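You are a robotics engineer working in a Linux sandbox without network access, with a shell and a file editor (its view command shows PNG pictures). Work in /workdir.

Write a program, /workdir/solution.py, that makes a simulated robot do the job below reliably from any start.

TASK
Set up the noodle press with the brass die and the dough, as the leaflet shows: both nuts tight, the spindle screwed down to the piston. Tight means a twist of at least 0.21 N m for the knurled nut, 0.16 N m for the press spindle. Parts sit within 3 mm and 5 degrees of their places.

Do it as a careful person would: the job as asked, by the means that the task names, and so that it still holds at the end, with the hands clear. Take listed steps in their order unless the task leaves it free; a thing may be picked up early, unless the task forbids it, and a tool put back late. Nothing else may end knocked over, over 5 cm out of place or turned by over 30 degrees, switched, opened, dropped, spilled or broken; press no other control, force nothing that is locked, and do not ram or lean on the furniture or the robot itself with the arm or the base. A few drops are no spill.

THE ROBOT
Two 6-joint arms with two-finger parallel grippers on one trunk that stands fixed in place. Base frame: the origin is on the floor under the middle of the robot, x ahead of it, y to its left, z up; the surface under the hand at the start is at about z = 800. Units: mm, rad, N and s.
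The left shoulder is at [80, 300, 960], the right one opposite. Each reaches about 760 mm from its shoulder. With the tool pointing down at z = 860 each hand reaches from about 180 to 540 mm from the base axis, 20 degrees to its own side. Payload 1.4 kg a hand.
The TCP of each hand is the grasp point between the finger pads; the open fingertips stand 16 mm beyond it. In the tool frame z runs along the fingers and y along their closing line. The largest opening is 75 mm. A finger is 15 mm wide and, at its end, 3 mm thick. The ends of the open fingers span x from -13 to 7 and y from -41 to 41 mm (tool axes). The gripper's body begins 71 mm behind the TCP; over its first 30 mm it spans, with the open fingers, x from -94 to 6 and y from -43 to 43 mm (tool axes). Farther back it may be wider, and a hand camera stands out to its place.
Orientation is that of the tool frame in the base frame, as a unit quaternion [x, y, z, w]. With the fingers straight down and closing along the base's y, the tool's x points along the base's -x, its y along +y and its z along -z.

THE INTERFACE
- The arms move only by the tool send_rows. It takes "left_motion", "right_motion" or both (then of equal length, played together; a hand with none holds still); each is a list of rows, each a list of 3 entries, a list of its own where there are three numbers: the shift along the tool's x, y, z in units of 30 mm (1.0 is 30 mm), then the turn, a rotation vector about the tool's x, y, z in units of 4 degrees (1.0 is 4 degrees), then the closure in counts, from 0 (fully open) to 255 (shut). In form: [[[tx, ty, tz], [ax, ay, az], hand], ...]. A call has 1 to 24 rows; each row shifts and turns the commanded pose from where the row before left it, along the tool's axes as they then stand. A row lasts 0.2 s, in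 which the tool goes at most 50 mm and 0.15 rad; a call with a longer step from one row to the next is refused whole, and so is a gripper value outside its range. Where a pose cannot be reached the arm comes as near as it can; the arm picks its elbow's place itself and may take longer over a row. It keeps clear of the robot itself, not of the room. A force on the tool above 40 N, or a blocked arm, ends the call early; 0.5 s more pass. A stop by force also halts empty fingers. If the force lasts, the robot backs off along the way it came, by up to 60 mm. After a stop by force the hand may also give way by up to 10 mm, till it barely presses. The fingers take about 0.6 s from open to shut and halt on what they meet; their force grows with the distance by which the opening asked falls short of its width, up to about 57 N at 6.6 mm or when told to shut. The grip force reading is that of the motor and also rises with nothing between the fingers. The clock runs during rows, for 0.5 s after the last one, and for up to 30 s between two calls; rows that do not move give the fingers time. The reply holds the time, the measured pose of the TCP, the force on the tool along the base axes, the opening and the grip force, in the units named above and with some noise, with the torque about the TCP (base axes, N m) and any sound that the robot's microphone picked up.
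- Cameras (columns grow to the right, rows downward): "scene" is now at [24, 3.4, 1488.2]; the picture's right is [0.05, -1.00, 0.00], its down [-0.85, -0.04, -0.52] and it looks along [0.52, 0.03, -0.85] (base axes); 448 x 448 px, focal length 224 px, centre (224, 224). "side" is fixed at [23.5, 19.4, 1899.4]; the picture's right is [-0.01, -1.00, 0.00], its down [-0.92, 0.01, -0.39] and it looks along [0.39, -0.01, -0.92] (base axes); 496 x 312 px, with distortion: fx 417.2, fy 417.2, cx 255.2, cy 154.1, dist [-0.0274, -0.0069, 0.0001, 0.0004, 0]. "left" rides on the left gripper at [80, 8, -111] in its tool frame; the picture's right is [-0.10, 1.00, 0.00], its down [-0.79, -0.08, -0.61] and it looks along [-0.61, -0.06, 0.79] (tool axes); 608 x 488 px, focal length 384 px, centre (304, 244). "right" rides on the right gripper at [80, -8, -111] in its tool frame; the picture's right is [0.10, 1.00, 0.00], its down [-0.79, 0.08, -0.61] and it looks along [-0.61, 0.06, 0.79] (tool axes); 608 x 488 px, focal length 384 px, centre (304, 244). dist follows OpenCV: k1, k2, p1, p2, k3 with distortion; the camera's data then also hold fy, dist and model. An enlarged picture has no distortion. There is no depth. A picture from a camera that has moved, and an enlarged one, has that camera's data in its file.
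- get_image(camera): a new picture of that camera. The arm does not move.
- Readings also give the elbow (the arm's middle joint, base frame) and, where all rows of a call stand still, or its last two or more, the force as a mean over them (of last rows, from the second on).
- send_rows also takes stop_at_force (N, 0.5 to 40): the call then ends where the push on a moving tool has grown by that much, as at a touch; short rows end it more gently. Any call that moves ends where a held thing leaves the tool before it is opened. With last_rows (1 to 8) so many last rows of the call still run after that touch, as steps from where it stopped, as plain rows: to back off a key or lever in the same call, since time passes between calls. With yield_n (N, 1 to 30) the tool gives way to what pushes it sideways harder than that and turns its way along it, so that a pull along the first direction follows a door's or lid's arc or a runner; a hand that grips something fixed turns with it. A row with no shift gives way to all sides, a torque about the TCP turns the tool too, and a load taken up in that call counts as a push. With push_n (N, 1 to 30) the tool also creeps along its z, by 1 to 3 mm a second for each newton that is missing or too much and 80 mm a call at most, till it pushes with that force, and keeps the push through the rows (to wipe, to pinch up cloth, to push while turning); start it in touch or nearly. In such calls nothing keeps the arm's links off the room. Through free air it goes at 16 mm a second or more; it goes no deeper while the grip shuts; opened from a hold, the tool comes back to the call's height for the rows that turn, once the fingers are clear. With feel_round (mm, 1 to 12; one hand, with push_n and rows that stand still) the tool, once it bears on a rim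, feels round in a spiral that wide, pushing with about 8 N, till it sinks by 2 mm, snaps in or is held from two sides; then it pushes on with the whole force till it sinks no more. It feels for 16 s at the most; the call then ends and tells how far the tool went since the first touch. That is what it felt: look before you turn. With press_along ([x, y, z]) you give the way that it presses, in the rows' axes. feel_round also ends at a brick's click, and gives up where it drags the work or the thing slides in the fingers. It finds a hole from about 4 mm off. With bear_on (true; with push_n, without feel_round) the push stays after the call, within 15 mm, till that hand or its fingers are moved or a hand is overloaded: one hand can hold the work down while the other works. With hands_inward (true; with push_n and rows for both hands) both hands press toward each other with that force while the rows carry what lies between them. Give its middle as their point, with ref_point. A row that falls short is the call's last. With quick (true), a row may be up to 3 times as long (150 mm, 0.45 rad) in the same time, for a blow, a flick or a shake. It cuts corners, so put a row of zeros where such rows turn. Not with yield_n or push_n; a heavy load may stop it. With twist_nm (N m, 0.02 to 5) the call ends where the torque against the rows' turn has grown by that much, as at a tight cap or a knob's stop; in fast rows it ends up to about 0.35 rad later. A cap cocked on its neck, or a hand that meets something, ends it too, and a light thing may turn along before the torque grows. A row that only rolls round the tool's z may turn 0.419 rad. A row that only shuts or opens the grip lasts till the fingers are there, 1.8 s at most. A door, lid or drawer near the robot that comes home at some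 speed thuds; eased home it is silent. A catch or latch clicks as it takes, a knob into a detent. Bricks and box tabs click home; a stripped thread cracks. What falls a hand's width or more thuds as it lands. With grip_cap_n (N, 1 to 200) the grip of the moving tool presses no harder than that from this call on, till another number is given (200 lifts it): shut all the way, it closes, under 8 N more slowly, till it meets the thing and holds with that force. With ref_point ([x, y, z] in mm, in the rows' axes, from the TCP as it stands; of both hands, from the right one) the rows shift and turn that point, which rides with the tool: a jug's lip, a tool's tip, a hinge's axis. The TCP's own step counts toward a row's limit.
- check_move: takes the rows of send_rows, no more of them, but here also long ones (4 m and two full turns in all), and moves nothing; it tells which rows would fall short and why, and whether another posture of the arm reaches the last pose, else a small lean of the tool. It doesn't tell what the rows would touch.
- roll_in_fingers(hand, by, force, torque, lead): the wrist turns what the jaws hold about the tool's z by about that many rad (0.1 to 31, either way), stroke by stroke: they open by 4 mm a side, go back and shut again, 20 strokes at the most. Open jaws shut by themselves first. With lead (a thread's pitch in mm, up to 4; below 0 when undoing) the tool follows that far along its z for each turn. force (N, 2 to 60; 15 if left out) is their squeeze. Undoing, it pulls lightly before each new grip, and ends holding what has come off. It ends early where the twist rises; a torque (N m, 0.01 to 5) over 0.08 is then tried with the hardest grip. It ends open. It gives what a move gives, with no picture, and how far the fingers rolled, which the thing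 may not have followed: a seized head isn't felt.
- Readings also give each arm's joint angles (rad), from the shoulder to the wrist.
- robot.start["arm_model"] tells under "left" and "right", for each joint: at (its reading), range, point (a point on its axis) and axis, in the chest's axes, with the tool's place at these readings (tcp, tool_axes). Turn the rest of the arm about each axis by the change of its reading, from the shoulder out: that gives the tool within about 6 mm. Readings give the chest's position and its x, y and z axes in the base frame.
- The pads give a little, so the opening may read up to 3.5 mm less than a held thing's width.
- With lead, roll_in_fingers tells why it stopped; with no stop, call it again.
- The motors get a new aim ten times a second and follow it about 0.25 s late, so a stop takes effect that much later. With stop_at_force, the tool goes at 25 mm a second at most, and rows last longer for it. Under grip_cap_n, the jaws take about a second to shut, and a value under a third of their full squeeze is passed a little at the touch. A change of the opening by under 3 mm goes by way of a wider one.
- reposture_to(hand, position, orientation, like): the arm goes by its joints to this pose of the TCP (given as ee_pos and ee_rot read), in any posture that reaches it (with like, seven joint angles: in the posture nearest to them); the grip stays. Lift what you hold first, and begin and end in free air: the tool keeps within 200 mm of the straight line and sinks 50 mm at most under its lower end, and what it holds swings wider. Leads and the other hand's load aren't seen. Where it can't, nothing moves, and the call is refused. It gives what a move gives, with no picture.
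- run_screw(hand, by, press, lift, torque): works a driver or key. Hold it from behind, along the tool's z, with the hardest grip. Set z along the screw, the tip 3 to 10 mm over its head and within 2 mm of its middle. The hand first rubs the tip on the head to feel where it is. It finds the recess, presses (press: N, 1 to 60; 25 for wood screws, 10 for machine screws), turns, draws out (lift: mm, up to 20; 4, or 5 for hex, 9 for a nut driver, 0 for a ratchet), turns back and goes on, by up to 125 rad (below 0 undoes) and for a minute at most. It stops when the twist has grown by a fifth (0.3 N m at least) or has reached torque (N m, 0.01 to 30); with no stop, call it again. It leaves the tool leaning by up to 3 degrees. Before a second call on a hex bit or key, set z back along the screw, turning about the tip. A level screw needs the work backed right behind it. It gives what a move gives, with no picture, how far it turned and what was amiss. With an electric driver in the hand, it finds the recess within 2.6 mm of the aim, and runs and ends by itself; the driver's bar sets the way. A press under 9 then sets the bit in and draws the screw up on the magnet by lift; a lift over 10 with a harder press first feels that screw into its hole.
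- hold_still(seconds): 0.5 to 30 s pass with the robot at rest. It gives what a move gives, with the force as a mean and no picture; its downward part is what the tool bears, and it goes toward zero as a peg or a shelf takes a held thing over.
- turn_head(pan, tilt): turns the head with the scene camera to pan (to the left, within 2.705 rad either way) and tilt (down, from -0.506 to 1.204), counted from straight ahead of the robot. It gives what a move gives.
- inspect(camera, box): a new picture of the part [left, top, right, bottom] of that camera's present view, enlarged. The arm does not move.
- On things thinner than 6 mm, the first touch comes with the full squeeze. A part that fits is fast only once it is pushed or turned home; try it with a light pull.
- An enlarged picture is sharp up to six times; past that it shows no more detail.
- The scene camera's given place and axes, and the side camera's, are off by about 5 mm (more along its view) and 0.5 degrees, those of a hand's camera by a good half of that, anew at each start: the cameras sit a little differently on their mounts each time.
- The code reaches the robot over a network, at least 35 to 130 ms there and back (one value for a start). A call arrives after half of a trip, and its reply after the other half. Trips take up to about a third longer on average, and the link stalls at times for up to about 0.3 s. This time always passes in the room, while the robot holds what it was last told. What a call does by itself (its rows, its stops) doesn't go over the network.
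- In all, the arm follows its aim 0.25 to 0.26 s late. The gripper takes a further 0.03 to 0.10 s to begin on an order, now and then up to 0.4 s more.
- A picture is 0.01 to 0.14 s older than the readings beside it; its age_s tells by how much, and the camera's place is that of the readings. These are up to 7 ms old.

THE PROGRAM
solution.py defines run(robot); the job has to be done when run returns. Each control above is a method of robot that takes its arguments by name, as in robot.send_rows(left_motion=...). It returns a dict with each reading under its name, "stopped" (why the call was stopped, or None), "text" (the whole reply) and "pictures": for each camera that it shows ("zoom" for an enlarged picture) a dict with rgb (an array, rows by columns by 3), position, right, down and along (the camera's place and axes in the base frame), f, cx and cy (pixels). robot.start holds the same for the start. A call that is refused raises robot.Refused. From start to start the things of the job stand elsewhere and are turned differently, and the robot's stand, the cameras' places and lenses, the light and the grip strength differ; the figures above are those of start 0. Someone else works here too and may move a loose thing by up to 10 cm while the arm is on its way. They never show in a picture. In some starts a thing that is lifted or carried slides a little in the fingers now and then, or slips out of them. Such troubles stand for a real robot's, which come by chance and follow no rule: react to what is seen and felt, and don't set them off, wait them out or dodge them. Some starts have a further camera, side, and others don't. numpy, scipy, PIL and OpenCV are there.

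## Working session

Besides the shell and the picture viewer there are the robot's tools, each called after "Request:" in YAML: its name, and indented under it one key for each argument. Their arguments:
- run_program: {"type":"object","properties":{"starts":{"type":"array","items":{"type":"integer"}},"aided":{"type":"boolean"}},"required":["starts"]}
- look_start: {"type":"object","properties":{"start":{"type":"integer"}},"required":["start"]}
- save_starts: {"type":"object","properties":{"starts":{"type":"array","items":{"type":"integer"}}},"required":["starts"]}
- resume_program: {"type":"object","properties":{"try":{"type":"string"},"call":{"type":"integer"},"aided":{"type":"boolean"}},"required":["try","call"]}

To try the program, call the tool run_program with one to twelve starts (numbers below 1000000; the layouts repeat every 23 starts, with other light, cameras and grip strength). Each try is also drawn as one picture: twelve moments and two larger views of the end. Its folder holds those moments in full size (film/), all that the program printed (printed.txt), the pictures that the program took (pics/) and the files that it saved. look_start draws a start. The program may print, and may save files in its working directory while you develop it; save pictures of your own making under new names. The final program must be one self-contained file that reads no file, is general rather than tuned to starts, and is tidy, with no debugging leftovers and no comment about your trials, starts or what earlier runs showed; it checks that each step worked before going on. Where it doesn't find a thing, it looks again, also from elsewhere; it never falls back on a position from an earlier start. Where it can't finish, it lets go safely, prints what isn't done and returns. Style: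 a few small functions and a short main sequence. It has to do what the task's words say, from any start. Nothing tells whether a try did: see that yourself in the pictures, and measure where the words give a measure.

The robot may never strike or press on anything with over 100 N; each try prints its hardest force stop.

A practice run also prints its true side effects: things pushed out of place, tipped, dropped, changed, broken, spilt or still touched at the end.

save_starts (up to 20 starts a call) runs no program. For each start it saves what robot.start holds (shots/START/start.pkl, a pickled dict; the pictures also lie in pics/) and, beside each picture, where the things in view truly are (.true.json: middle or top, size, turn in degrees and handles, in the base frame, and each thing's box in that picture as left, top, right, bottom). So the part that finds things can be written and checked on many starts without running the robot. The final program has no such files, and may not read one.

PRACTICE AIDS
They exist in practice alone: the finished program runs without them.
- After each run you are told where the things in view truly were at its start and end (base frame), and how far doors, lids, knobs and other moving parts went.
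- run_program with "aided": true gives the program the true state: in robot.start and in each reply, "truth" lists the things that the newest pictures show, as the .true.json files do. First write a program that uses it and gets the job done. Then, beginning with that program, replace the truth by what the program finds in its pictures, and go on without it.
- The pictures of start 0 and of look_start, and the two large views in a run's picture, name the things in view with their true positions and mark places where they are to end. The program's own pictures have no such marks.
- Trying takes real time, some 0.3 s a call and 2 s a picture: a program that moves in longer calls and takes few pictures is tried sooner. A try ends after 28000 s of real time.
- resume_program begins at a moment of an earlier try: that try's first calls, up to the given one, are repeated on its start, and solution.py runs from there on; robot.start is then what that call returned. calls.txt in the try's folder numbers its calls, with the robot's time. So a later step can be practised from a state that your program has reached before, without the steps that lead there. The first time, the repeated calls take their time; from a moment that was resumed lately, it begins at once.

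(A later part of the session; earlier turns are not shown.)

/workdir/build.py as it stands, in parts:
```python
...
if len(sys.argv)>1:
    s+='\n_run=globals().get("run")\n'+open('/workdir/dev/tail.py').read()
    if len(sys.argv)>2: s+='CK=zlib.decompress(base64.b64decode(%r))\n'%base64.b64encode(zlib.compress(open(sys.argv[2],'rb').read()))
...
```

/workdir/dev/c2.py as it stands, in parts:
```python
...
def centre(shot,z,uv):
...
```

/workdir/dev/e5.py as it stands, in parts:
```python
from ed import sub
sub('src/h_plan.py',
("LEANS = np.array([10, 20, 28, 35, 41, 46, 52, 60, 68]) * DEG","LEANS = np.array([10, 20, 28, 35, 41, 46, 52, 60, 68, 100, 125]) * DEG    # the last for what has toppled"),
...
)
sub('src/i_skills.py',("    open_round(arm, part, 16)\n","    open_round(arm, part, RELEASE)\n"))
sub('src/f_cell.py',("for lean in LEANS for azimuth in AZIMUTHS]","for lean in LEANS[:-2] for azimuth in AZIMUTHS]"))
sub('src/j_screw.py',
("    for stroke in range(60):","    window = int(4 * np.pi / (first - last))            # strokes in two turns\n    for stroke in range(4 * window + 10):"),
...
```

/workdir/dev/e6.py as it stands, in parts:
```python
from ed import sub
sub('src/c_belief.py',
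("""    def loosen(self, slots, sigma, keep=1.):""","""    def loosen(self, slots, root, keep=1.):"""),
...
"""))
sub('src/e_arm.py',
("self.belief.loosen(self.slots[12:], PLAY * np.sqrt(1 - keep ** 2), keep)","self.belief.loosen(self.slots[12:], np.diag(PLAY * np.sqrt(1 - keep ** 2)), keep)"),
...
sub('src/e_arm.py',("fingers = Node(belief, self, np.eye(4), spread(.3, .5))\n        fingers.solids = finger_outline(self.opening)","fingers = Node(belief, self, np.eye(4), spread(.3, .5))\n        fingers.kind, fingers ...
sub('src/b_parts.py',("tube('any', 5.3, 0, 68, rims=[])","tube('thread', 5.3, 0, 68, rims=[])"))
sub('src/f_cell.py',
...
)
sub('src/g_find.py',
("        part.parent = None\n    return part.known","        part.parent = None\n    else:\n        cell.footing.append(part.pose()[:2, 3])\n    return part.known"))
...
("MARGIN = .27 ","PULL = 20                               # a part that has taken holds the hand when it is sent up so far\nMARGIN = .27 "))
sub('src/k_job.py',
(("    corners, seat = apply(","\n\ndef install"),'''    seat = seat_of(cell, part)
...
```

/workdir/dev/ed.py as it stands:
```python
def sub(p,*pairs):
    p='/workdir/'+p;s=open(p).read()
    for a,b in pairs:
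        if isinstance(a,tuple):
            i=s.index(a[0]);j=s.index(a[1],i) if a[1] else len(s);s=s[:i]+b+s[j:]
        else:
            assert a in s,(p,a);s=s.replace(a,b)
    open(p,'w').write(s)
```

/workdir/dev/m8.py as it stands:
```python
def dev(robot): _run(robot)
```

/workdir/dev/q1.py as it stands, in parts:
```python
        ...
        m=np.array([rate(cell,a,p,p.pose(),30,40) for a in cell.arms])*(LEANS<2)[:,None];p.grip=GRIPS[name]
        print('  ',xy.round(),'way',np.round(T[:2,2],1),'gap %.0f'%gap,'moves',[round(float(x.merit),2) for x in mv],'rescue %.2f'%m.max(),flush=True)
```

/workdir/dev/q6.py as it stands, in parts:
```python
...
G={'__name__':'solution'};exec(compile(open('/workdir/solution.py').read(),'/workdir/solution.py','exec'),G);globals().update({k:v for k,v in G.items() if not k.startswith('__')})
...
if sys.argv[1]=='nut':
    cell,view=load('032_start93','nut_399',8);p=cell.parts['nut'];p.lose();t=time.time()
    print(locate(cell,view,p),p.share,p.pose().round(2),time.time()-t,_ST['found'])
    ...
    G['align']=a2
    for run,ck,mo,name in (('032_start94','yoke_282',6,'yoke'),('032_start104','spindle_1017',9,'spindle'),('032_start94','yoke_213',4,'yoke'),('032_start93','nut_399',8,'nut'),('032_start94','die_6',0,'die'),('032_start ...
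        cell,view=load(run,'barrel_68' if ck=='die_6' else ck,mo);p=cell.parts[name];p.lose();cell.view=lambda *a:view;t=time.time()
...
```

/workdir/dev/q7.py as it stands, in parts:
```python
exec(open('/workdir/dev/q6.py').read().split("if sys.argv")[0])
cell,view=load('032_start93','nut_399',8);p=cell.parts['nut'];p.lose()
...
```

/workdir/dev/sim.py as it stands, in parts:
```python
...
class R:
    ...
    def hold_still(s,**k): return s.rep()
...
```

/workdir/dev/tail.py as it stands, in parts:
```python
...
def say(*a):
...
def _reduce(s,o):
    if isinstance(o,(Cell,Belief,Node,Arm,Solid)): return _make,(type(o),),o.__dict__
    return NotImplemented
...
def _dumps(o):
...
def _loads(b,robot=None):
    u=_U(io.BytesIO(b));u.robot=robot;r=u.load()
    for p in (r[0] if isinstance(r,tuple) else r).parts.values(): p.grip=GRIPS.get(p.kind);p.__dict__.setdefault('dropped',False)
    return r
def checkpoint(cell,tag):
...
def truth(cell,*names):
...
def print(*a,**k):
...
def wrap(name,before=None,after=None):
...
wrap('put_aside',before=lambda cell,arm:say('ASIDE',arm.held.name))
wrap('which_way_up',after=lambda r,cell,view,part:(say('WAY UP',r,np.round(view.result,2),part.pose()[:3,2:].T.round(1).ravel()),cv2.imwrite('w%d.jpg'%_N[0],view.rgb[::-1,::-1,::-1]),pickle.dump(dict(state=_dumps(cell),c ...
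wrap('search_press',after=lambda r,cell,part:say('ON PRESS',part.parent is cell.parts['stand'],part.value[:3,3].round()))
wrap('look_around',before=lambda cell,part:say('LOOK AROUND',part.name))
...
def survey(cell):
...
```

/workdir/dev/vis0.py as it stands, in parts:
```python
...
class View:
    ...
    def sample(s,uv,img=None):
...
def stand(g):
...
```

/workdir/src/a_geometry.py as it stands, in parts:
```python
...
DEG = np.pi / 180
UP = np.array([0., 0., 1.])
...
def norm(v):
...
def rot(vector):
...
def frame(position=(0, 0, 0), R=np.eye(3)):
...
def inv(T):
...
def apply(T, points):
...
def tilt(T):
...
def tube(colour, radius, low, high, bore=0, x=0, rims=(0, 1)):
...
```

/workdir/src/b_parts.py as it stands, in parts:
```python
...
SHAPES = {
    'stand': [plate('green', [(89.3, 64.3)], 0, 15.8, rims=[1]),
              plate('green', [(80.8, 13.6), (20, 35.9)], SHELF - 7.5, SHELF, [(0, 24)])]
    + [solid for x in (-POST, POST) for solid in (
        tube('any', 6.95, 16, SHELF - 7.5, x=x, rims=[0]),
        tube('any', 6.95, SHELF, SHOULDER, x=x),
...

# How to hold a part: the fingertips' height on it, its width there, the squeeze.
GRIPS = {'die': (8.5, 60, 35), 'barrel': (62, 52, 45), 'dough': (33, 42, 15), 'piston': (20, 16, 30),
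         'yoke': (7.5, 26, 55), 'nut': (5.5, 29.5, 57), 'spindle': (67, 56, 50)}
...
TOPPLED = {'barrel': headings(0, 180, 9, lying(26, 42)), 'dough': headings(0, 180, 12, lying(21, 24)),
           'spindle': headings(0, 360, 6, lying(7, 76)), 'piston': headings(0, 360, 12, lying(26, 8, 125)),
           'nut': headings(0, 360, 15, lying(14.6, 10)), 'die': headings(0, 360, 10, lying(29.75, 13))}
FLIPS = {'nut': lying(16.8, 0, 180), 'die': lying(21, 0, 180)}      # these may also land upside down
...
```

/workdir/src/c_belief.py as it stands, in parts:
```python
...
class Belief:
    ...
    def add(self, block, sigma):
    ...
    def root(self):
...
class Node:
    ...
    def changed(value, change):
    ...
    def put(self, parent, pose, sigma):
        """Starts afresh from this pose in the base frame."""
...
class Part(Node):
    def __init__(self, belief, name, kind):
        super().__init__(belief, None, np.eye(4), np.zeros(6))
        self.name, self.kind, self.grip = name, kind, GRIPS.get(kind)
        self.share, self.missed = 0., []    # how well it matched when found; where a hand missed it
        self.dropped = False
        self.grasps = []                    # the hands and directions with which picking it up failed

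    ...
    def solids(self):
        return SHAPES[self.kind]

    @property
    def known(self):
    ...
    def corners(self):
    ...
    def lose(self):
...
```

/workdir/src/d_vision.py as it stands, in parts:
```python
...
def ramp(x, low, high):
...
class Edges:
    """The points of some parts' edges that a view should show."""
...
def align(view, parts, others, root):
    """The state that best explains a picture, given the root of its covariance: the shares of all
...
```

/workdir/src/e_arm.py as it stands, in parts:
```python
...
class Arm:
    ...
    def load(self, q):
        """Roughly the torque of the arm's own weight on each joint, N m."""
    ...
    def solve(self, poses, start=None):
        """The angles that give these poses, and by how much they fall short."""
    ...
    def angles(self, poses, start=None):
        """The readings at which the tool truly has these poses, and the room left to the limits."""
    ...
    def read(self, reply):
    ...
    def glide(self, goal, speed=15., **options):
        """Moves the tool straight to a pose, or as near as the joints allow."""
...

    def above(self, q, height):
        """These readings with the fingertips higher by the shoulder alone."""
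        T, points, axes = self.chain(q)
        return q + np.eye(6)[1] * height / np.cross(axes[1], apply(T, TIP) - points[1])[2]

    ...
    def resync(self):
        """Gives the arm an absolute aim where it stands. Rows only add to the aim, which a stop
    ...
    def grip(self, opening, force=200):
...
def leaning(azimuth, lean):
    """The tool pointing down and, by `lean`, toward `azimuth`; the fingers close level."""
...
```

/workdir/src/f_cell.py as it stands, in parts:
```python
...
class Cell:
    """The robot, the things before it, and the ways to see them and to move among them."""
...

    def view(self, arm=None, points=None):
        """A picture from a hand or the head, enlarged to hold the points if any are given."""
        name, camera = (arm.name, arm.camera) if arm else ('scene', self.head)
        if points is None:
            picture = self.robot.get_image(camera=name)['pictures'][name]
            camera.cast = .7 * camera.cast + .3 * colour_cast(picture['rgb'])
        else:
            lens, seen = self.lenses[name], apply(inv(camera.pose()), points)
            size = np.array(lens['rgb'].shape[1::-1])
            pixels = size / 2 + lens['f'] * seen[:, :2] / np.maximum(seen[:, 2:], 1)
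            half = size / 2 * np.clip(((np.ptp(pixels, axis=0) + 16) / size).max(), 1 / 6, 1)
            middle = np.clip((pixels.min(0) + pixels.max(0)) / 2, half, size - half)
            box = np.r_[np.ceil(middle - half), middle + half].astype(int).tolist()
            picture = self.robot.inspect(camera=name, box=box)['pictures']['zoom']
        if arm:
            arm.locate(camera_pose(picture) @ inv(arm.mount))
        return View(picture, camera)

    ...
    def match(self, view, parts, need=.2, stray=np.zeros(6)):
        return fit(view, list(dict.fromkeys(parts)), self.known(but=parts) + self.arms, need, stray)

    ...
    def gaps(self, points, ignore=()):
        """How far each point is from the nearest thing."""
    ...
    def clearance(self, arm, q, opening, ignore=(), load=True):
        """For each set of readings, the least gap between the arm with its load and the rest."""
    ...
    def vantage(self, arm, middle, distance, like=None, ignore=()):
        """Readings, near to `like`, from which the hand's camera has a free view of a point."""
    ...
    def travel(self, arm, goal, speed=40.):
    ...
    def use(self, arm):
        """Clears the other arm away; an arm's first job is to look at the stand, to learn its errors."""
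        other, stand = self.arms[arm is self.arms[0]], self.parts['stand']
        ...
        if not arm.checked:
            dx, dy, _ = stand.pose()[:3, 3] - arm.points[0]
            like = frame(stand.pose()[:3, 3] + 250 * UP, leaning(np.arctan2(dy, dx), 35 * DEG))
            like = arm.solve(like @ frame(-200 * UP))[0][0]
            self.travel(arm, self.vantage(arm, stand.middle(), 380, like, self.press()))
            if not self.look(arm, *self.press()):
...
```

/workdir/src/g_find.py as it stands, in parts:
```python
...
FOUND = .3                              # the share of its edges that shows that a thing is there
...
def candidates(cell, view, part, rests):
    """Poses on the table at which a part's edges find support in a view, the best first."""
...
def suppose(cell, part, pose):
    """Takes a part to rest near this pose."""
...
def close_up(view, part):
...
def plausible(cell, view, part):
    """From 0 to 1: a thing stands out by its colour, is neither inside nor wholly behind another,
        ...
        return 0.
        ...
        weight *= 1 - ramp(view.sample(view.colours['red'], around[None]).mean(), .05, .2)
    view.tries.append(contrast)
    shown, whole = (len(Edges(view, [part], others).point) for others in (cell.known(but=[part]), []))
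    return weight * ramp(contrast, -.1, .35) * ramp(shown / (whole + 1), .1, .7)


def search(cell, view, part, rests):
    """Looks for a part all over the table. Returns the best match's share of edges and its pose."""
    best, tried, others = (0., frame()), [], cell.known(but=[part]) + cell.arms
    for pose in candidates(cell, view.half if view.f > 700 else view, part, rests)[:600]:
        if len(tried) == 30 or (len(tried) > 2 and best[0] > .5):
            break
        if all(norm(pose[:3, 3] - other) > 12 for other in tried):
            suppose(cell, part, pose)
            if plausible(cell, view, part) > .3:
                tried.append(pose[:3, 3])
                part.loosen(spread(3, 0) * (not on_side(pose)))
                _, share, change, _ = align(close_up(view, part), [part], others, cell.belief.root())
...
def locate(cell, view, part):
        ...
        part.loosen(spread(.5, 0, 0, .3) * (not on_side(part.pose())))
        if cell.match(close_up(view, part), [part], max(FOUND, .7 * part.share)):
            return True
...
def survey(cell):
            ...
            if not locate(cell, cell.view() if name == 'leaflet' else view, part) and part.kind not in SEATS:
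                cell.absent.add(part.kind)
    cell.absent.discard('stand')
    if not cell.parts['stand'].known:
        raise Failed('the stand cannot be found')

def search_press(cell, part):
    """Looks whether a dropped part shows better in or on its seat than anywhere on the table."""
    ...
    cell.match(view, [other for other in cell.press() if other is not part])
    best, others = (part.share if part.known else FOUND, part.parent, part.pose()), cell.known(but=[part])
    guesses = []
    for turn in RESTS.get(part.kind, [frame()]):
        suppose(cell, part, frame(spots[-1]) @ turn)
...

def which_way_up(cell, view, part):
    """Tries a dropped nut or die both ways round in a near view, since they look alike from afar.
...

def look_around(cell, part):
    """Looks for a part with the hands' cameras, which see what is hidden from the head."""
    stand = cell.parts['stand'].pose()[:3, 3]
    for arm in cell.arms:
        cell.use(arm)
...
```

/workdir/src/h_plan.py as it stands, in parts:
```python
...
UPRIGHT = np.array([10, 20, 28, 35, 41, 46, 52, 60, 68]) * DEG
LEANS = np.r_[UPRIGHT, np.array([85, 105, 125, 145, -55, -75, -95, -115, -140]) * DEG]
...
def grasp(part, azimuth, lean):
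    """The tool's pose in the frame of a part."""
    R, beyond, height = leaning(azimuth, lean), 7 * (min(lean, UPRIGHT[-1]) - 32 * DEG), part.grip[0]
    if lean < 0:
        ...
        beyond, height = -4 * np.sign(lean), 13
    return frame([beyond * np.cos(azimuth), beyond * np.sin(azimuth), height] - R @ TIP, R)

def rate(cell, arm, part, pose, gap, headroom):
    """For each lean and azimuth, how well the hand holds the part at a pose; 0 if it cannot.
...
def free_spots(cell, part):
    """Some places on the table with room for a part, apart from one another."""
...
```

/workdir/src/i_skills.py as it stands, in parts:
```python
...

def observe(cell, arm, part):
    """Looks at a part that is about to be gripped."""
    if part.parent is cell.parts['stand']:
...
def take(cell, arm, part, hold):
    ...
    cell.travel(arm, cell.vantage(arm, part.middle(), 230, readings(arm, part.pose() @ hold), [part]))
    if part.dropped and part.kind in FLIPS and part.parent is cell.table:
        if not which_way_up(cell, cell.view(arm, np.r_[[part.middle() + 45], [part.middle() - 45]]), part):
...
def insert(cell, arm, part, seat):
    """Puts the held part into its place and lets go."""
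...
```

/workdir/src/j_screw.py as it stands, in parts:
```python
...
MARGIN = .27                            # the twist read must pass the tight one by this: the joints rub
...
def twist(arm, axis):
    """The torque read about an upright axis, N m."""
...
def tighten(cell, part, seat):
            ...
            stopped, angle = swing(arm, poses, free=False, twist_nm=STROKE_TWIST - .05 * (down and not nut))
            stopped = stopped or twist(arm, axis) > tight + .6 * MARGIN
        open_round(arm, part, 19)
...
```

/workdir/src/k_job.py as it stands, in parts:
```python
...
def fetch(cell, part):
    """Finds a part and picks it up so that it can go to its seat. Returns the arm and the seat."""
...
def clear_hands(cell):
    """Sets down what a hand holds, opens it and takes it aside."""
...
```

View /workdir/v/a.png

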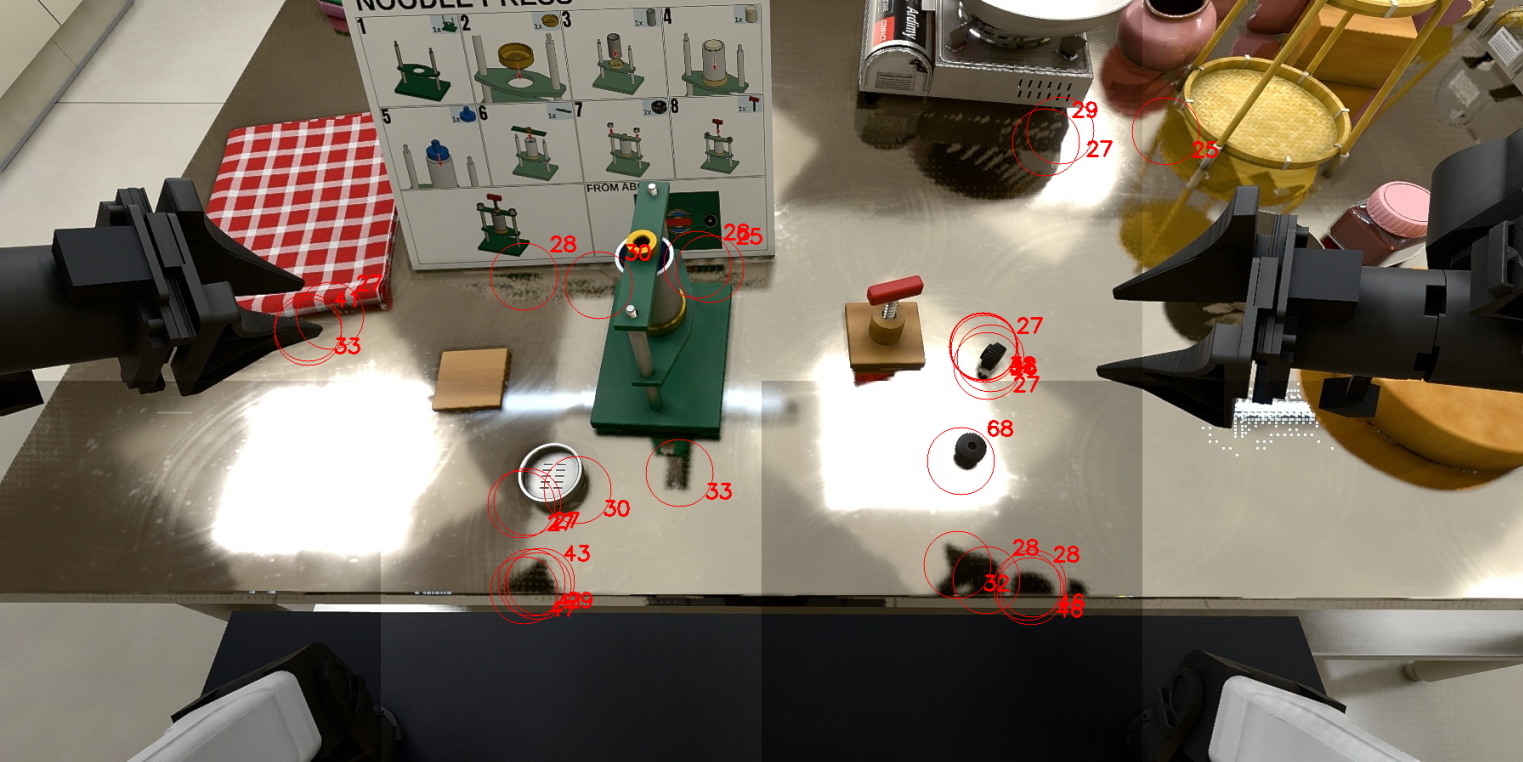

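```bash
cd /workdir; cat > /tmp/e3.py <<'EOF'
import sys; sys.path.insert(0,'/workdir/dev')
from ed import sub
sub('src/c_belief.py',
("""        self.dropped = False
""","""        self.dropped, self.before = False, None     # its place and the head's picture before it was taken
"""))
sub('src/e_arm.py',
("""    def above(self, q, height):""","""    def facing(self, point, distance):
        \"\"\"Angles at which the tool points outward and down at a point.\"\"\"
        dx, dy, _ = point - self.points[0]
        return self.solve(frame(point, leaning(np.arctan2(dy, dx), 35 * DEG)) @ frame(-distance * UP))[0][0]

    def above(self, q, height):"""))
sub('src/f_cell.py',
(("            dx, dy, _ = stand.pose()[:3, 3] - arm.points[0]","            self.travel(arm, self.vantage(arm, stand.middle()"),
"            like = arm.facing(stand.pose()[:3, 3] + 250 * UP, 200)\n"))
sub('src/g_find.py',
("""    and was not missed there.\"\"\"""","""    and was not missed there; where it has fallen, the picture has changed.\"\"\""""),
("""    view.tries.append(contrast)
""","""    if part.dropped and part.before and view.camera is cell.head and norm(part.middle() - part.before[0]) > 30:
        change = np.log((view.sample(view.rgb, pixels) + 8.) / (view.sample(part.before[1], pixels) + 8.))
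        weight *= .3 + .9 * ramp(np.median(norm(change - np.median(change[2]))[:2]), .12, .35)
"""),
("""        if all(norm(pose[:3, 3] - other) > 12 for other in tried):
            suppose(cell, part, pose)
            if plausible(cell, view, part) > .3:
                tried.append(pose[:3, 3])
""","""        axis = apply(pose, [0 * UP, 40 * UP])
        if all(norm(axis - other).max() > 12 for other in tried):
            suppose(cell, part, pose)
            if plausible(cell, view, part) > .3:
                tried.append(axis)
"""),
("max(FOUND, .7 * part.share)):","max(FOUND, .7 * min(part.share, .75))):"),
("""                cell.absent.add(part.kind)
""","""                cell.absent.add(part.kind)
            if part.known and not part.dropped:
                part.before = part.middle(), view.rgb
"""),
("""    best, others = (part.share if part.known else FOUND, part.parent, part.pose()), cell.known(but=[part])
    guesses = []
""","""    least = max(part.share * part.known, FOUND * (1.4 if part.solids[0].colour == 'any' else 1))
    best, others, guesses = (least, part.parent, part.pose()), cell.known(but=[part]), []
"""),
(("def which_way_up(","def look_around"),"""def which_way_up(cell, part):
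    \"\"\"Tries a dropped nut or die both ways round in a hand's close view; from afar they look alike.\"\"\"
    middle = part.middle()
    arm = cell.arms[int(middle[1] < 0)]
    cell.use(arm)
    arm.grip(75)
    cell.travel(arm, cell.vantage(arm, middle, 220, arm.facing(middle, 100), [part]))
    view, results = cell.view(arm, np.array([middle + 45, middle - 45, middle + (45, -45, 0)])), []
    for pose in (part.pose(), part.pose() @ FLIPS[part.kind]):
        suppose(cell, part, pose)
        _, share, change, _ = align(view, [part], cell.known(but=[part]) + cell.arms, 1.5 * cell.belief.root())
        results.append((share, pose))
    view.result = [share for share, _ in results]
    suppose(cell, part, max(results, key=lambda item: item[0])[1])


"""))
sub('src/i_skills.py',
(("    if part.dropped and part.kind in FLIPS and part.parent","    observe(cell, arm, part)\n    approach"),""))
sub('src/k_job.py',
("""            look_around(cell, part)
""","""            look_around(cell, part)
        if part.dropped and part.kind in FLIPS and part.parent is cell.table:
            which_way_up(cell, part)
"""))
sub('dev/tail.py',("p.__dict__.setdefault('dropped',False)","p.__dict__.setdefault('dropped',False);p.__dict__.setdefault('before',None)"),
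("if isinstance(o,(Cell,Belief,Node,Arm,Solid)): return _make,(type(o),),o.__dict__","if isinstance(o,(Cell,Belief,Node,Arm,Solid)): return _make,(type(o),),{k:v for k,v in o.__dict__.items() if k!='before'}"),
(("wrap('which_way_up'","wrap('search_press'"),"""_cv=Cell.view
def _v(s,*a): _ST['view']=_cv(s,*a);return _ST['view']
Cell.view=_v
def _way(r,cell,part):
    view=_ST['view'];say('WAY UP',np.round(view.result,2),part.pose()[:3,2:].T.round(1).ravel());cv2.imwrite('w%d.jpg'%_N[0],view.rgb[::-1,::-1,::-1])
    pickle.dump(dict(state=_dumps(cell),cam=view.camera.parent.name,part=part.name,pic=dict(rgb=view.rgb,f=view.f,cx=view.centre[0]+.5,cy=view.centre[1]+.5)),open('w%d.pkl'%_N[0],'wb'))
wrap('which_way_up',after=_way)
"""))
EOF
python3 /tmp/e3.py; python3 build.py dev/m8.py
python3 - <<'EOF'
s=open('/workdir/dev/q6.py').read()
s=s.replace("p=cell.parts['nut'];p.lose();","p=cell.parts['nut'];p.lose();p.before=np.array([300,-250,810.]),load('032_start93','nut_399',6)[1].rgb;").replace("'spindle_1017',9","'spindle_1017',12")
s=s.replace("'second nut')):","'second nut'))[1:2]:")
open('/workdir/dev/q6.py','w').write(s)
EOF
(python3 dev/q6.py nut > /tmp/o1 2>&1 &) ; python3 dev/q6.py press; sleep 12; cat /tmp/o1
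```

```text
    0.06    0.06    0.5    0.4    0.36    0.35    0.41    0.38    0.46
 032_start104 spindle_1017 spindle True [  5.1  -4.  168.8] 80 9
True 0.48065325962837313 [[  -0.76   -0.      0.65  416.9 ]
 [   0.65   -0.      0.76 -255.21]
 [  -0.      1.      0.    815.88]
 [   0.      0.      0.      1.  ]] 11.707888126373291 ['nut 42 [525 543]', 'nut 48 [ 417 -255]']
```

```bash
cd /workdir; python3 - <<'EOF'
import sys; sys.path.insert(0,'/workdir/dev')
from ed import sub
sub('src/g_find.py',("""    shown, whole = (len(Edges(view, [part], others).point) for others in (cell.known(but=[part]), []))""",
"""    shown, whole = (len(Edges(view, [part], others).point) for others in (cell.around(part), []))"""),
("cell.known(but=[part]) + cell.arms","cell.around(part)"))
sub('src/f_cell.py',("""    def view(self, arm=None""","""    def around(self, *parts):
        \"\"\"All that may hide these parts.\"\"\"
        return self.known(but=parts) + self.arms

    def view(self, arm=None"""),("self.known(but=parts) + self.arms, need","self.around(*parts), need"))
EOF
python3 build.py dev/m8.py
cat > dev/q7.py <<'EOF'
exec(open('/workdir/dev/q6.py').read().split("if sys.argv")[0])
cell,view=load('032_start93','nut_399',8);p=cell.parts['nut'];p.lose();p.before=np.array([300,-250,810.]),load('032_start93','nut_399',6)[1].rgb
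al=G['align'];ims=[]
def a2(*a):
    r=al(*a);w=plausible(cell,view,p);print(p.middle().round(),p.pose()[:2,2].round(1),round(r[1],2),round(w,2))
    v=a[0];e,m,_=v.tries[-1];im=cv2.resize(v.rgb[...,::-1],None,fx=4,fy=4,interpolation=cv2.INTER_CUBIC)
    for u,w in zip(e.pixel,m): cv2.circle(im,tuple(int(x) for x in u*4+1.5),1,(0,255,255) if w>.3 else (0,0,255),-1)
    ims.append(cv2.resize(im,(300,300)))
    return r
G['align']=a2
search(cell,view,p,TOPPLED['nut']);print();ims=ims[:4]
suppose(cell,p,frame((436,-240,800))@TOPPLED['nut'][21]);a2(close_up(view,p),[p],cell.known(but=[p])+cell.arms,cell.belief.root())
cv2.imwrite('/workdir/v/a.png',np.hstack(ims))
EOF
python3 dev/q7.py | paste - - | cut -c1-150
```

```text
[ 420. -242.  816.] [-0.5 -0.9] 0.25 1.2	[ 190. -243.  816.] [-1.  0.] 0.48 0.71
[ 413. -239.  816.] [0.3 1. ] 0.27 1.2	[ 421. -247.  816.] [0.7 0.7] 0.4 1.2
[ 415. -244.  816.] [0.5 0.9] 0.26 1.2	[190. 193. 816.] [ 0.5 -0.9] 0.3 0.53
[ 183. -240.  816.] [ 1. -0.] 0.44 0.42	[ 427. -247.  816.] [0.9 0.5] 0.39 1.2
[ 190. -245.  816.] [ 0.9 -0.5] 0.37 0.74	[ 408. -236.  816.] [-0.7 -0.7] 0.34 1.2
[ 423. -246.  816.] [ 1. -0.] 0.28 1.2	[ 187. -245.  816.] [ 0.5 -0.9] 0.38 0.79
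[ 206. -179.  816.] [0. 1.] 0.21 0.38	[ 194. -166.  816.] [-0.3 -1. ] 0.23 0.58
[ 427. -248.  816.] [ 0.9 -0.5] 0.28 1.2	[ 430. -246.  816.] [-1.  -0.3] 0.21 1.2
[195. 191. 816.] [-0.5  0.9] 0.38 0.43	[ 197. -211.  816.] [ 0.3 -1. ] 0.3 0.49
[ 511. -411.  816.] [-1.   0.3] 0.32 0.35	[ 192. -170.  816.] [-0.9 -0.5] 0.23 0.43
[ 422. -248.  816.] [-0.3  1. ] 0.26 1.2	[540. 536. 816.] [-0.7  0.7] 0.0 0.3Traceback (most recent call last):
  File "/workdir/dev/q7.py", line 11, in <module>
    search(cell,view,p,TOPPLED['nut']);print();ims=ims[:4]
    ~~~~~~^^^^^^^^^^^^^^^^^^^^^^^^^^^^
  File "/workdir/solution.py", line 2094, in search
    r=_search(cell,view,part,rests);_ST.setdefault('found',[]).append('%s %d %s'%(part.name,r[0]*100,r[1][:2,3].round().astype(int)));return r
  File "/workdir/solution.py", line 1251, in search
    _, share, change, _ = align(close_up(view, part), [part], others, cell.belief.root())
                          ~~~~~^^^^^^^^^^^^^^^^^^^^^^^^^^^^^^^^^^^^^^^^^^^^^^^^^^^^^^^^^^
  File "/workdir/dev/q7.py", line 6, in a2
    v=a[0];e,m,_=v.tries[-1];im=cv2.resize(v.rgb[...,::-1],None,fx=4,fy=4,interpolation=cv2.INTER_CUBIC)
                 ~~~~~~~^^^^
IndexError: list index out of range
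```

View /workdir/v/a.png

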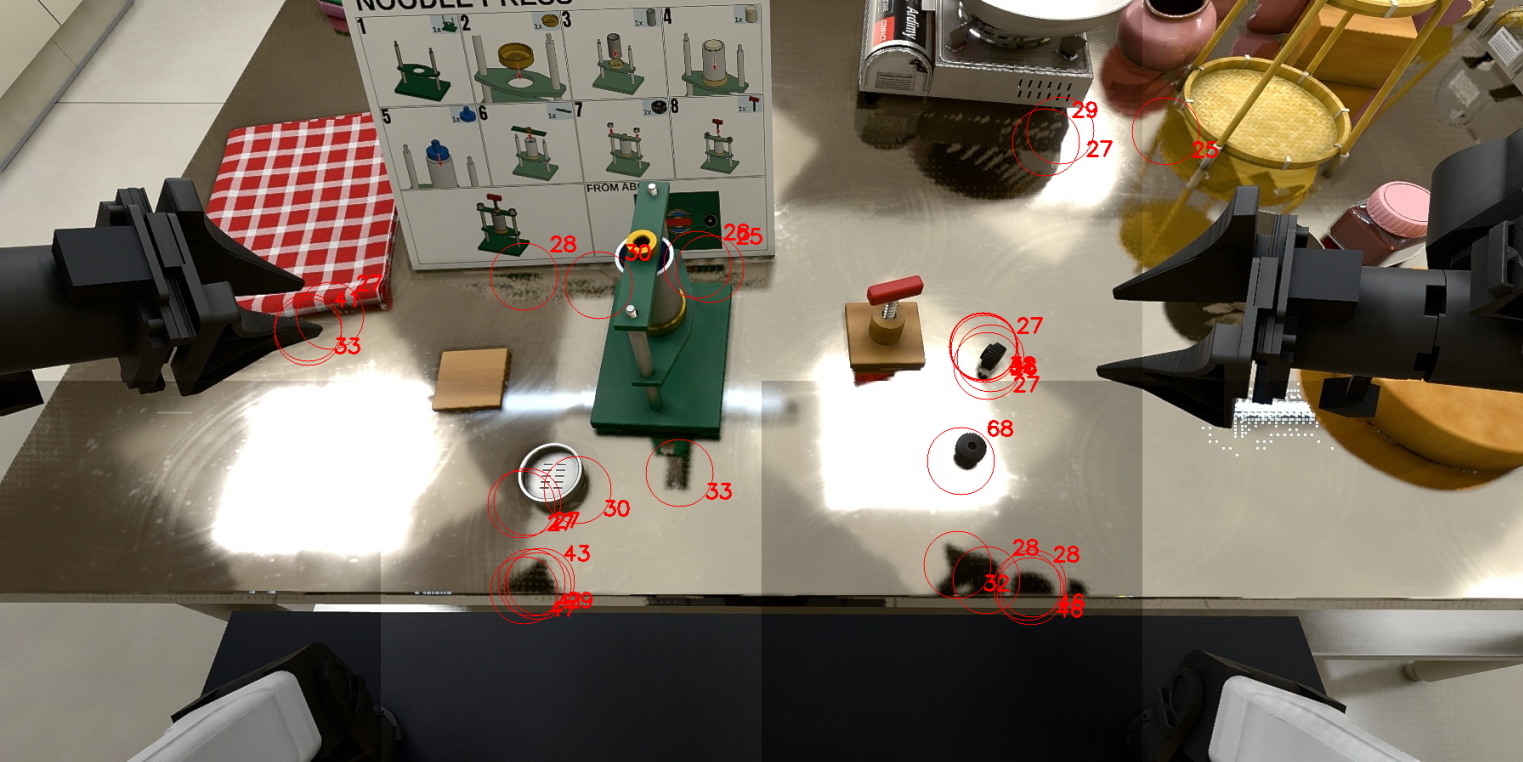

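```bash
cd /workdir; sed -i 's/^    v=a\[0\];e,m/    if r[1]*w<.38: return r\n    v=a[0];e,m/; s/ims=ims\[:4\]/ims=ims[:5]/; s/frame((436,-240,800))@TOPPLED\[.nut.\]\[21\]/frame((426,-247,800))@TOPPLED["nut"][21]/' dev/q7.py; python3 dev/q7.py | awk '$(NF-1)*$NF>=.38'
```

```text
[ 421. -247.  816.] [0.7 0.7] 0.4 1.2
[ 427. -247.  816.] [0.9 0.5] 0.39 1.2
[ 408. -236.  816.] [-0.7 -0.7] 0.34 1.2
[ 422. -244.  816.] [ 0. -1.] 0.32 1.2awk: cmd. line:1: (FILENAME=- FNR=31) fatal: attempt to access field -1
```

View /workdir/v/a.png

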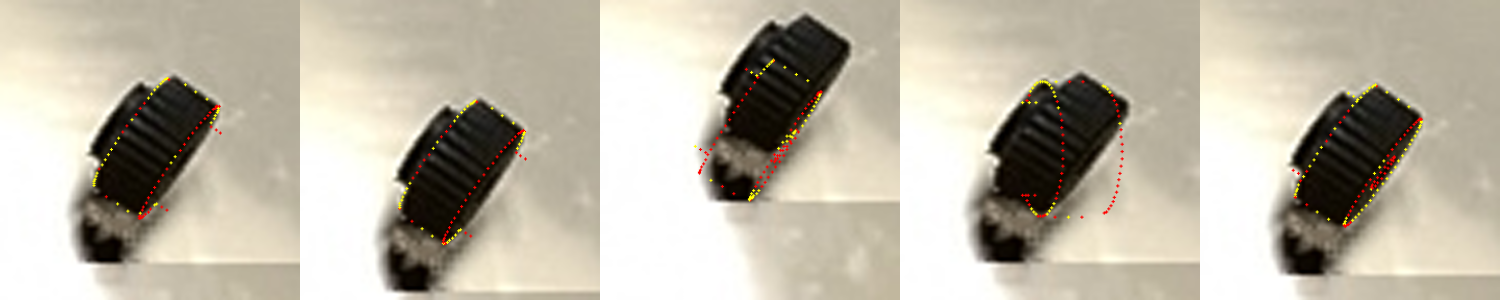

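```bash
cd /workdir; python3 - <<'EOF'
import sys; sys.path.insert(0,'/workdir/dev')
from ed import sub
sub('src/b_parts.py',("""
# How to hold a part""","""FALLEN_NUT = SHAPES['nut'][:2] + [tube('black', 10, 0, 5, 4.1, rims=[0])]      # its foot then shows

# How to hold a part"""))
sub('src/c_belief.py',("        return SHAPES[self.kind]\n","        return FALLEN_NUT if self.kind == 'nut' and tilt(self.pose()) > 1 else SHAPES[self.kind]\n"))
sub('src/g_find.py',("""    for pose in candidates(cell, view.half if view.f > 700 else view, part, rests)[:600]:""",
"""    coarse = view if view.f < 700 or (part.dropped and part.kind == 'nut') else view.half
    for pose in candidates(cell, coarse, part, rests)[:600]:"""),
("(len(tried) > 2 and best[0] > .5)","(len(tried) > 2 + 8 * part.dropped and best[0] > .5)"))
EOF
python3 build.py dev/m8.py; time python3 dev/q7.py | awk 'NF>2 && $(NF-1)*$NF>=.38'
```

```text
[ 426. -245.  816.] [-0.7 -0.7] 0.39 1.2
[ 424. -247.  816.] [0.7 0.7] 0.33 1.2
[ 427. -246.  815.] [-0.7 -0.7] 0.38 1.2
real	0m10.404s
user	0m14.413s
sys	0m0.380s
```

View /workdir/v/a.png

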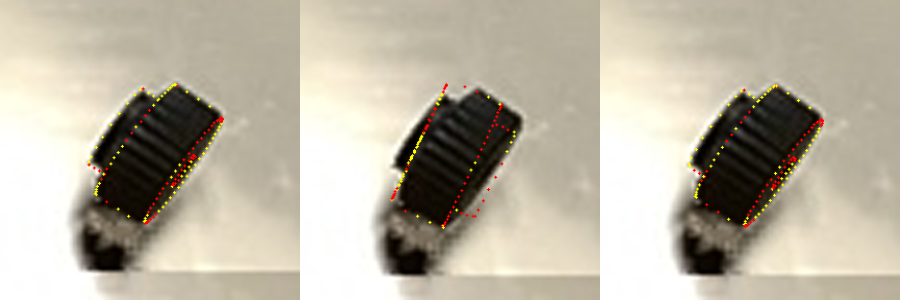

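```bash
cd /workdir; cat > dev/q8.py <<'EOF'
exec(open('/workdir/dev/q6.py').read().split("if sys.argv")[0])
rng=np.random.default_rng(0);name=sys.argv[1]
cell=_loads(open('/workdir/runs/032_start93/ck_%s.pkl'%dict(nut='nut_399',die='die_51')[name],'rb').read())[0];p=cell.parts[name]
S=cell.parts['stand'].pose()[:3,3]
for k in range(16):
    for _ in range(100):
        xy=np.array([400,0])+rng.normal(0,1,2)*(80,160)
        T=frame((*xy,cell.table.pose()[2,3]))@(TOPPLED[name][rng.integers(len(TOPPLED[name]))] if k%3 else FLIPS[name])
        if cell.gaps(apply(T,p.corners()),[p]).min()>1: break
    p.put(cell.table,T,np.zeros(6));gap=cell.gaps(apply(T,p.corners()),[p]).min()
    m=np.array([rate(cell,a,p,p.pose(),30,40) for a in cell.arms])
    print(xy.round(),'way',np.round(T[:3,2],1),'gap %.0f'%gap,{int(round(l/DEG)):round(float(x),2) for l,x in zip(LEANS,m.max((0,2))) if x},flush=True)
EOF
(python3 dev/q8.py die > /tmp/o1 2>&1 &); python3 dev/q8.py nut; sleep 2; cat /tmp/o1
```

```text
[410. -21.] way [ 0. -0. -1.] gap 50 {145: 0.47, -140: 1.0}
[451.  17.] way [ 0.9 -0.5  0. ] gap 9 {}
[429. 209.] way [-1.  -0.3  0. ] gap 22 {-75: 0.46, -95: 0.52}
[ 299. -100.] way [ 0. -0. -1.] gap 79 {145: 0.47, -140: 1.0}
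[ 403. -372.] way [-0.3  1.   0. ] gap 85 {46: 0.38, 52: 0.87, 60: 0.87, 68: 0.84, 85: 0.65, -55: 0.73, -75: 0.82, -95: 0.87, -115: 0.86}
[ 300. -117.] way [ 0. -1.  0.] gap 67 {52: 0.08, 60: 0.7, 68: 0.65, 105: 1.0, 125: 1.0, 145: 0.36, -55: 0.69, -75: 0.79, -95: 0.85, -115: 0.85}
[356. -51.] way [ 0. -0. -1.] gap 63 {145: 0.47, -140: 1.0}
[ 341. -147.] way [0.7 0.7 0. ] gap 32 {105: 1.0, 125: 0.75, -55: 0.65}
[383. -25.] way [-0.9  0.5  0. ] gap 54 {52: 0.42, 60: 0.86, 68: 0.91, 85: 0.87, 105: 0.56, -55: 1.0, -75: 1.0}
[ 519. -201.] way [ 0. -0. -1.] gap 21 {145: 0.47, -140: 0.99}
[521. 215.] way [0. 1. 0.] gap 32 {60: 0.13, 68: 0.7, 85: 0.83, -55: 0.86, -75: 0.91}
[421. -50.] way [0.9 0.5 0. ] gap 27 {85: 0.37, 105: 0.39, 125: 0.66, 145: 0.36, -95: 0.48, -115: 0.48}
[517. 314.] way [ 0. -0. -1.] gap 29 {145: 0.46, -140: 1.0}
[544. 210.] way [0.7 0.7 0. ] gap 12 {}
[303.  -1.] way [-1.  0.  0.] gap 49 {-75: 0.92, -95: 0.94, -115: 0.34}
[ 453. -206.] way [ 0. -0. -1.] gap 20 {145: 0.46, -140: 0.99}
[410. -21.] way [ 0. -0. -1.] gap 36 {145: 0.17, -140: 1.0}
[451.  17.] way [ 0.9 -0.5  0. ] gap 1 {}
[429. 209.] way [-0.9 -0.3  0. ] gap 8 {-75: 0.02, -95: 0.16}
[ 403. -372.] way [ 0. -0. -1.] gap 67 {145: 0.45, -140: 0.87}
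[ 382. -199.] way [-0.9 -0.5  0. ] gap 26 {-55: 0.79, -75: 0.92, -95: 0.24}
[356. -51.] way [ 0.9 -0.5  0. ] gap 18 {85: 0.06, 105: 0.54, 125: 0.89, 145: 0.97, -75: 0.02, -95: 0.06, -115: 0.06, -140: 0.1}
[390. 219.] way [ 0. -0. -1.] gap 15 {145: 0.33, -140: 0.8}
[375. 233.] way [0.6 0.8 0. ] gap 25 {52: 0.03, 60: 0.04, 68: 0.04, 85: 0.03, 105: 0.03, -95: 0.01}
[ 429. -193.] way [-0.9 -0.3  0. ] gap 3 {-55: 1.0, -75: 0.7}
[297.  63.] way [ 0. -0. -1.] gap 12 {145: 0.08, -140: 1.0}
[347. -70.] way [ 1.  -0.2  0. ] gap 15 {85: 0.13, 105: 0.23, 125: 0.36, 145: 0.13, -140: 0.1}
[306. 278.] way [-0.6  0.8  0. ] gap 20 {-55: 0.01, -75: 0.02, -95: 0.02, -115: 0.04}
[426. -41.] way [ 0. -0. -1.] gap 20 {145: 0.17, -140: 1.0}
[527. 211.] way [-0.3  0.9  0. ] gap 21 {41: 0.03, 46: 0.16, 52: 0.16, 60: 0.14, 68: 0.12, 85: 0.05, -55: 0.12, -75: 0.16}
[ 451. -353.] way [0. 1. 0.] gap 50 {52: 0.06, 60: 0.06, 68: 0.05, 85: 0.06, 105: 0.06, 125: 0.04, -55: 0.04, -75: 0.05, -95: 0.06, -115: 0.05}
[526. -69.] way [ 0. -0. -1.] gap 2 {-140: 0.5}
```

```bash
cd /workdir; python3 - <<'EOF'
import sys; sys.path.insert(0,'/workdir/dev')
from ed import sub
sub('src/h_plan.py',(("    R, beyond, height = leaning(azimuth, lean)","    return frame([beyond"),
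"""    R = leaning(azimuth, lean)
    if part.kind in FLIPS and lean not in UPRIGHT:          # the middle of the pads on its rim
        return frame((part.grip[0] + 5 + 5 * min(np.cos(lean), 0)) * UP - R @ (0, 0, 10), R)
    beyond = 7 * np.sign(lean) * (min(abs(lean), UPRIGHT[-1]) - 32 * DEG)
    height = part.grip[0] + 16 * (lean < 0)
"""))
EOF
cat > dev/m16.py <<'EOF'
def dev(robot):
    cell=Cell(robot)
    for arm in cell.arms:
        arm.resync();arm.glide(frame((400, 300 * arm.side, 1050), leaning(0, 25 * DEG)), 40)
    rng=np.random.default_rng(int(robot.start['pictures']['scene']['rgb'].sum()))
    survey(cell);S=cell.parts['stand'].pose()[:3,3]
    for name,n in (('nut',3),('die',2)):
        p=cell.parts[name]
        def get():
            checkpoint(cell,'%s_%d'%(name,_N[0]));survey(cell)
            if p.dropped: search_press(cell,p)
            _ST['got']=fetch(cell,p)
        for k in range(n+1):
            if not persist(cell,get): say('GAVE UP');break
            arm,seat=_ST['got'];say('GOT',name,round(180-tilt(inv(p.value))/DEG));truth(cell,p.kind)
            if k==n: persist(cell,lambda:clear_hands(cell));break
            best=None;spots=free_spots(cell,p)
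            for _ in range(300):
                xy=spots[rng.integers(min(3,len(spots)))][:2];dx,dy=xy-arm.points[0,:2]
                T=frame((*xy,800+rng.uniform(70,170)),leaning(np.arctan2(dy,dx)+rng.uniform(-.9,.9),rng.uniform(-.5,1.6))@rot([0,0,rng.uniform(-2,2)]))
                q,room=arm.angles(T);t=tilt(T@p.value)
                if room[0]>.1 and cell.clearance(arm,q,75)[0]>20 and (best is None or abs(t-(3,1.4,.7)[k])<best[0]): best=abs(t-(3,1.4,.7)[k]),q[0],t,T
            try: cell.travel(arm,best[1])
            except Failed as e: say('TEST',e)
            arm.held=None;p.lose();arm.grip(75);say('DROPPED',name,best[3][:3,3],round(best[2]/DEG));robot.hold_still(seconds=1.)
            persist(cell,lambda:clear_hands(cell));truth(cell,p.kind)
_pe=persist
def persist(cell,step):
    n=[0]
    def s():
        n[0]+=1
        if n[0]>4: raise KeyError
        step()
    try: return _pe(cell,s)
    except KeyError: return False
wrap('put_aside',after=lambda r,cell,arm:truth(cell,'nut','die'))
EOF
python3 build.py dev/m8.py; timeout 400 python3 dev/sim.py 11 10 | tail -3; grep -E "PRINT|Trace|Error|DONE" /tmp/simrun/log.txt; python3 build.py dev/m16.py
```

```text
the spindle is tight: the twist read 1.00 N m
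0.  -0.6]

   42 #58 DONE die [ 0.  0. 79.] tilt 0.0
   70 #104 DONE barrel [ 0.  0. 88.] tilt 0.0
   92 #142 DONE dough [ 0.  0. 88.] tilt 0.0
  119 #187 DONE piston [  0.   0. 136.] tilt 0.0
  148 #231 DONE yoke [  0.    0.  174.3] tilt 0.0
  191 #293 PRINT the nut is tight: the twist read 1.00 N m
  193 #294 DONE nut [ -0.    0.  178.6] tilt 0.0
  243 #359 PRINT the second nut is tight: the twist read 1.00 N m
  245 #360 DONE second nut [  0.    0.  178.9] tilt 0.0
  285 #430 PRINT trouble: the spindle does not go down tight
  307 #468 PRINT trouble: the spindle does not go down tight
  330 #506 PRINT trouble: the spindle does not go down tight
  352 #544 PRINT trouble: the spindle does not go down tight
  375 #582 PRINT trouble: the spindle does not go down tight
  397 #620 PRINT trouble: the spindle does not go down tight
  420 #658 PRINT trouble: the spindle does not go down tight
  442 #696 PRINT the spindle is tight: the twist read 1.00 N m
  444 #697 DONE spindle [  0.   0. 172.] tilt 0.0
```

```bash
cd /workdir; python3 - <<'EOF'
import sys; sys.path.insert(0,'/workdir/dev')
from ed import sub
sub('src/j_screw.py',("stopped = stopped or twist(arm, axis) > tight + .6 * MARGIN","stopped = stopped or (down and twist(arm, axis) > tight + .6 * MARGIN)"))
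EOF
python3 build.py dev/m16.py
```

```text
(no output)
```

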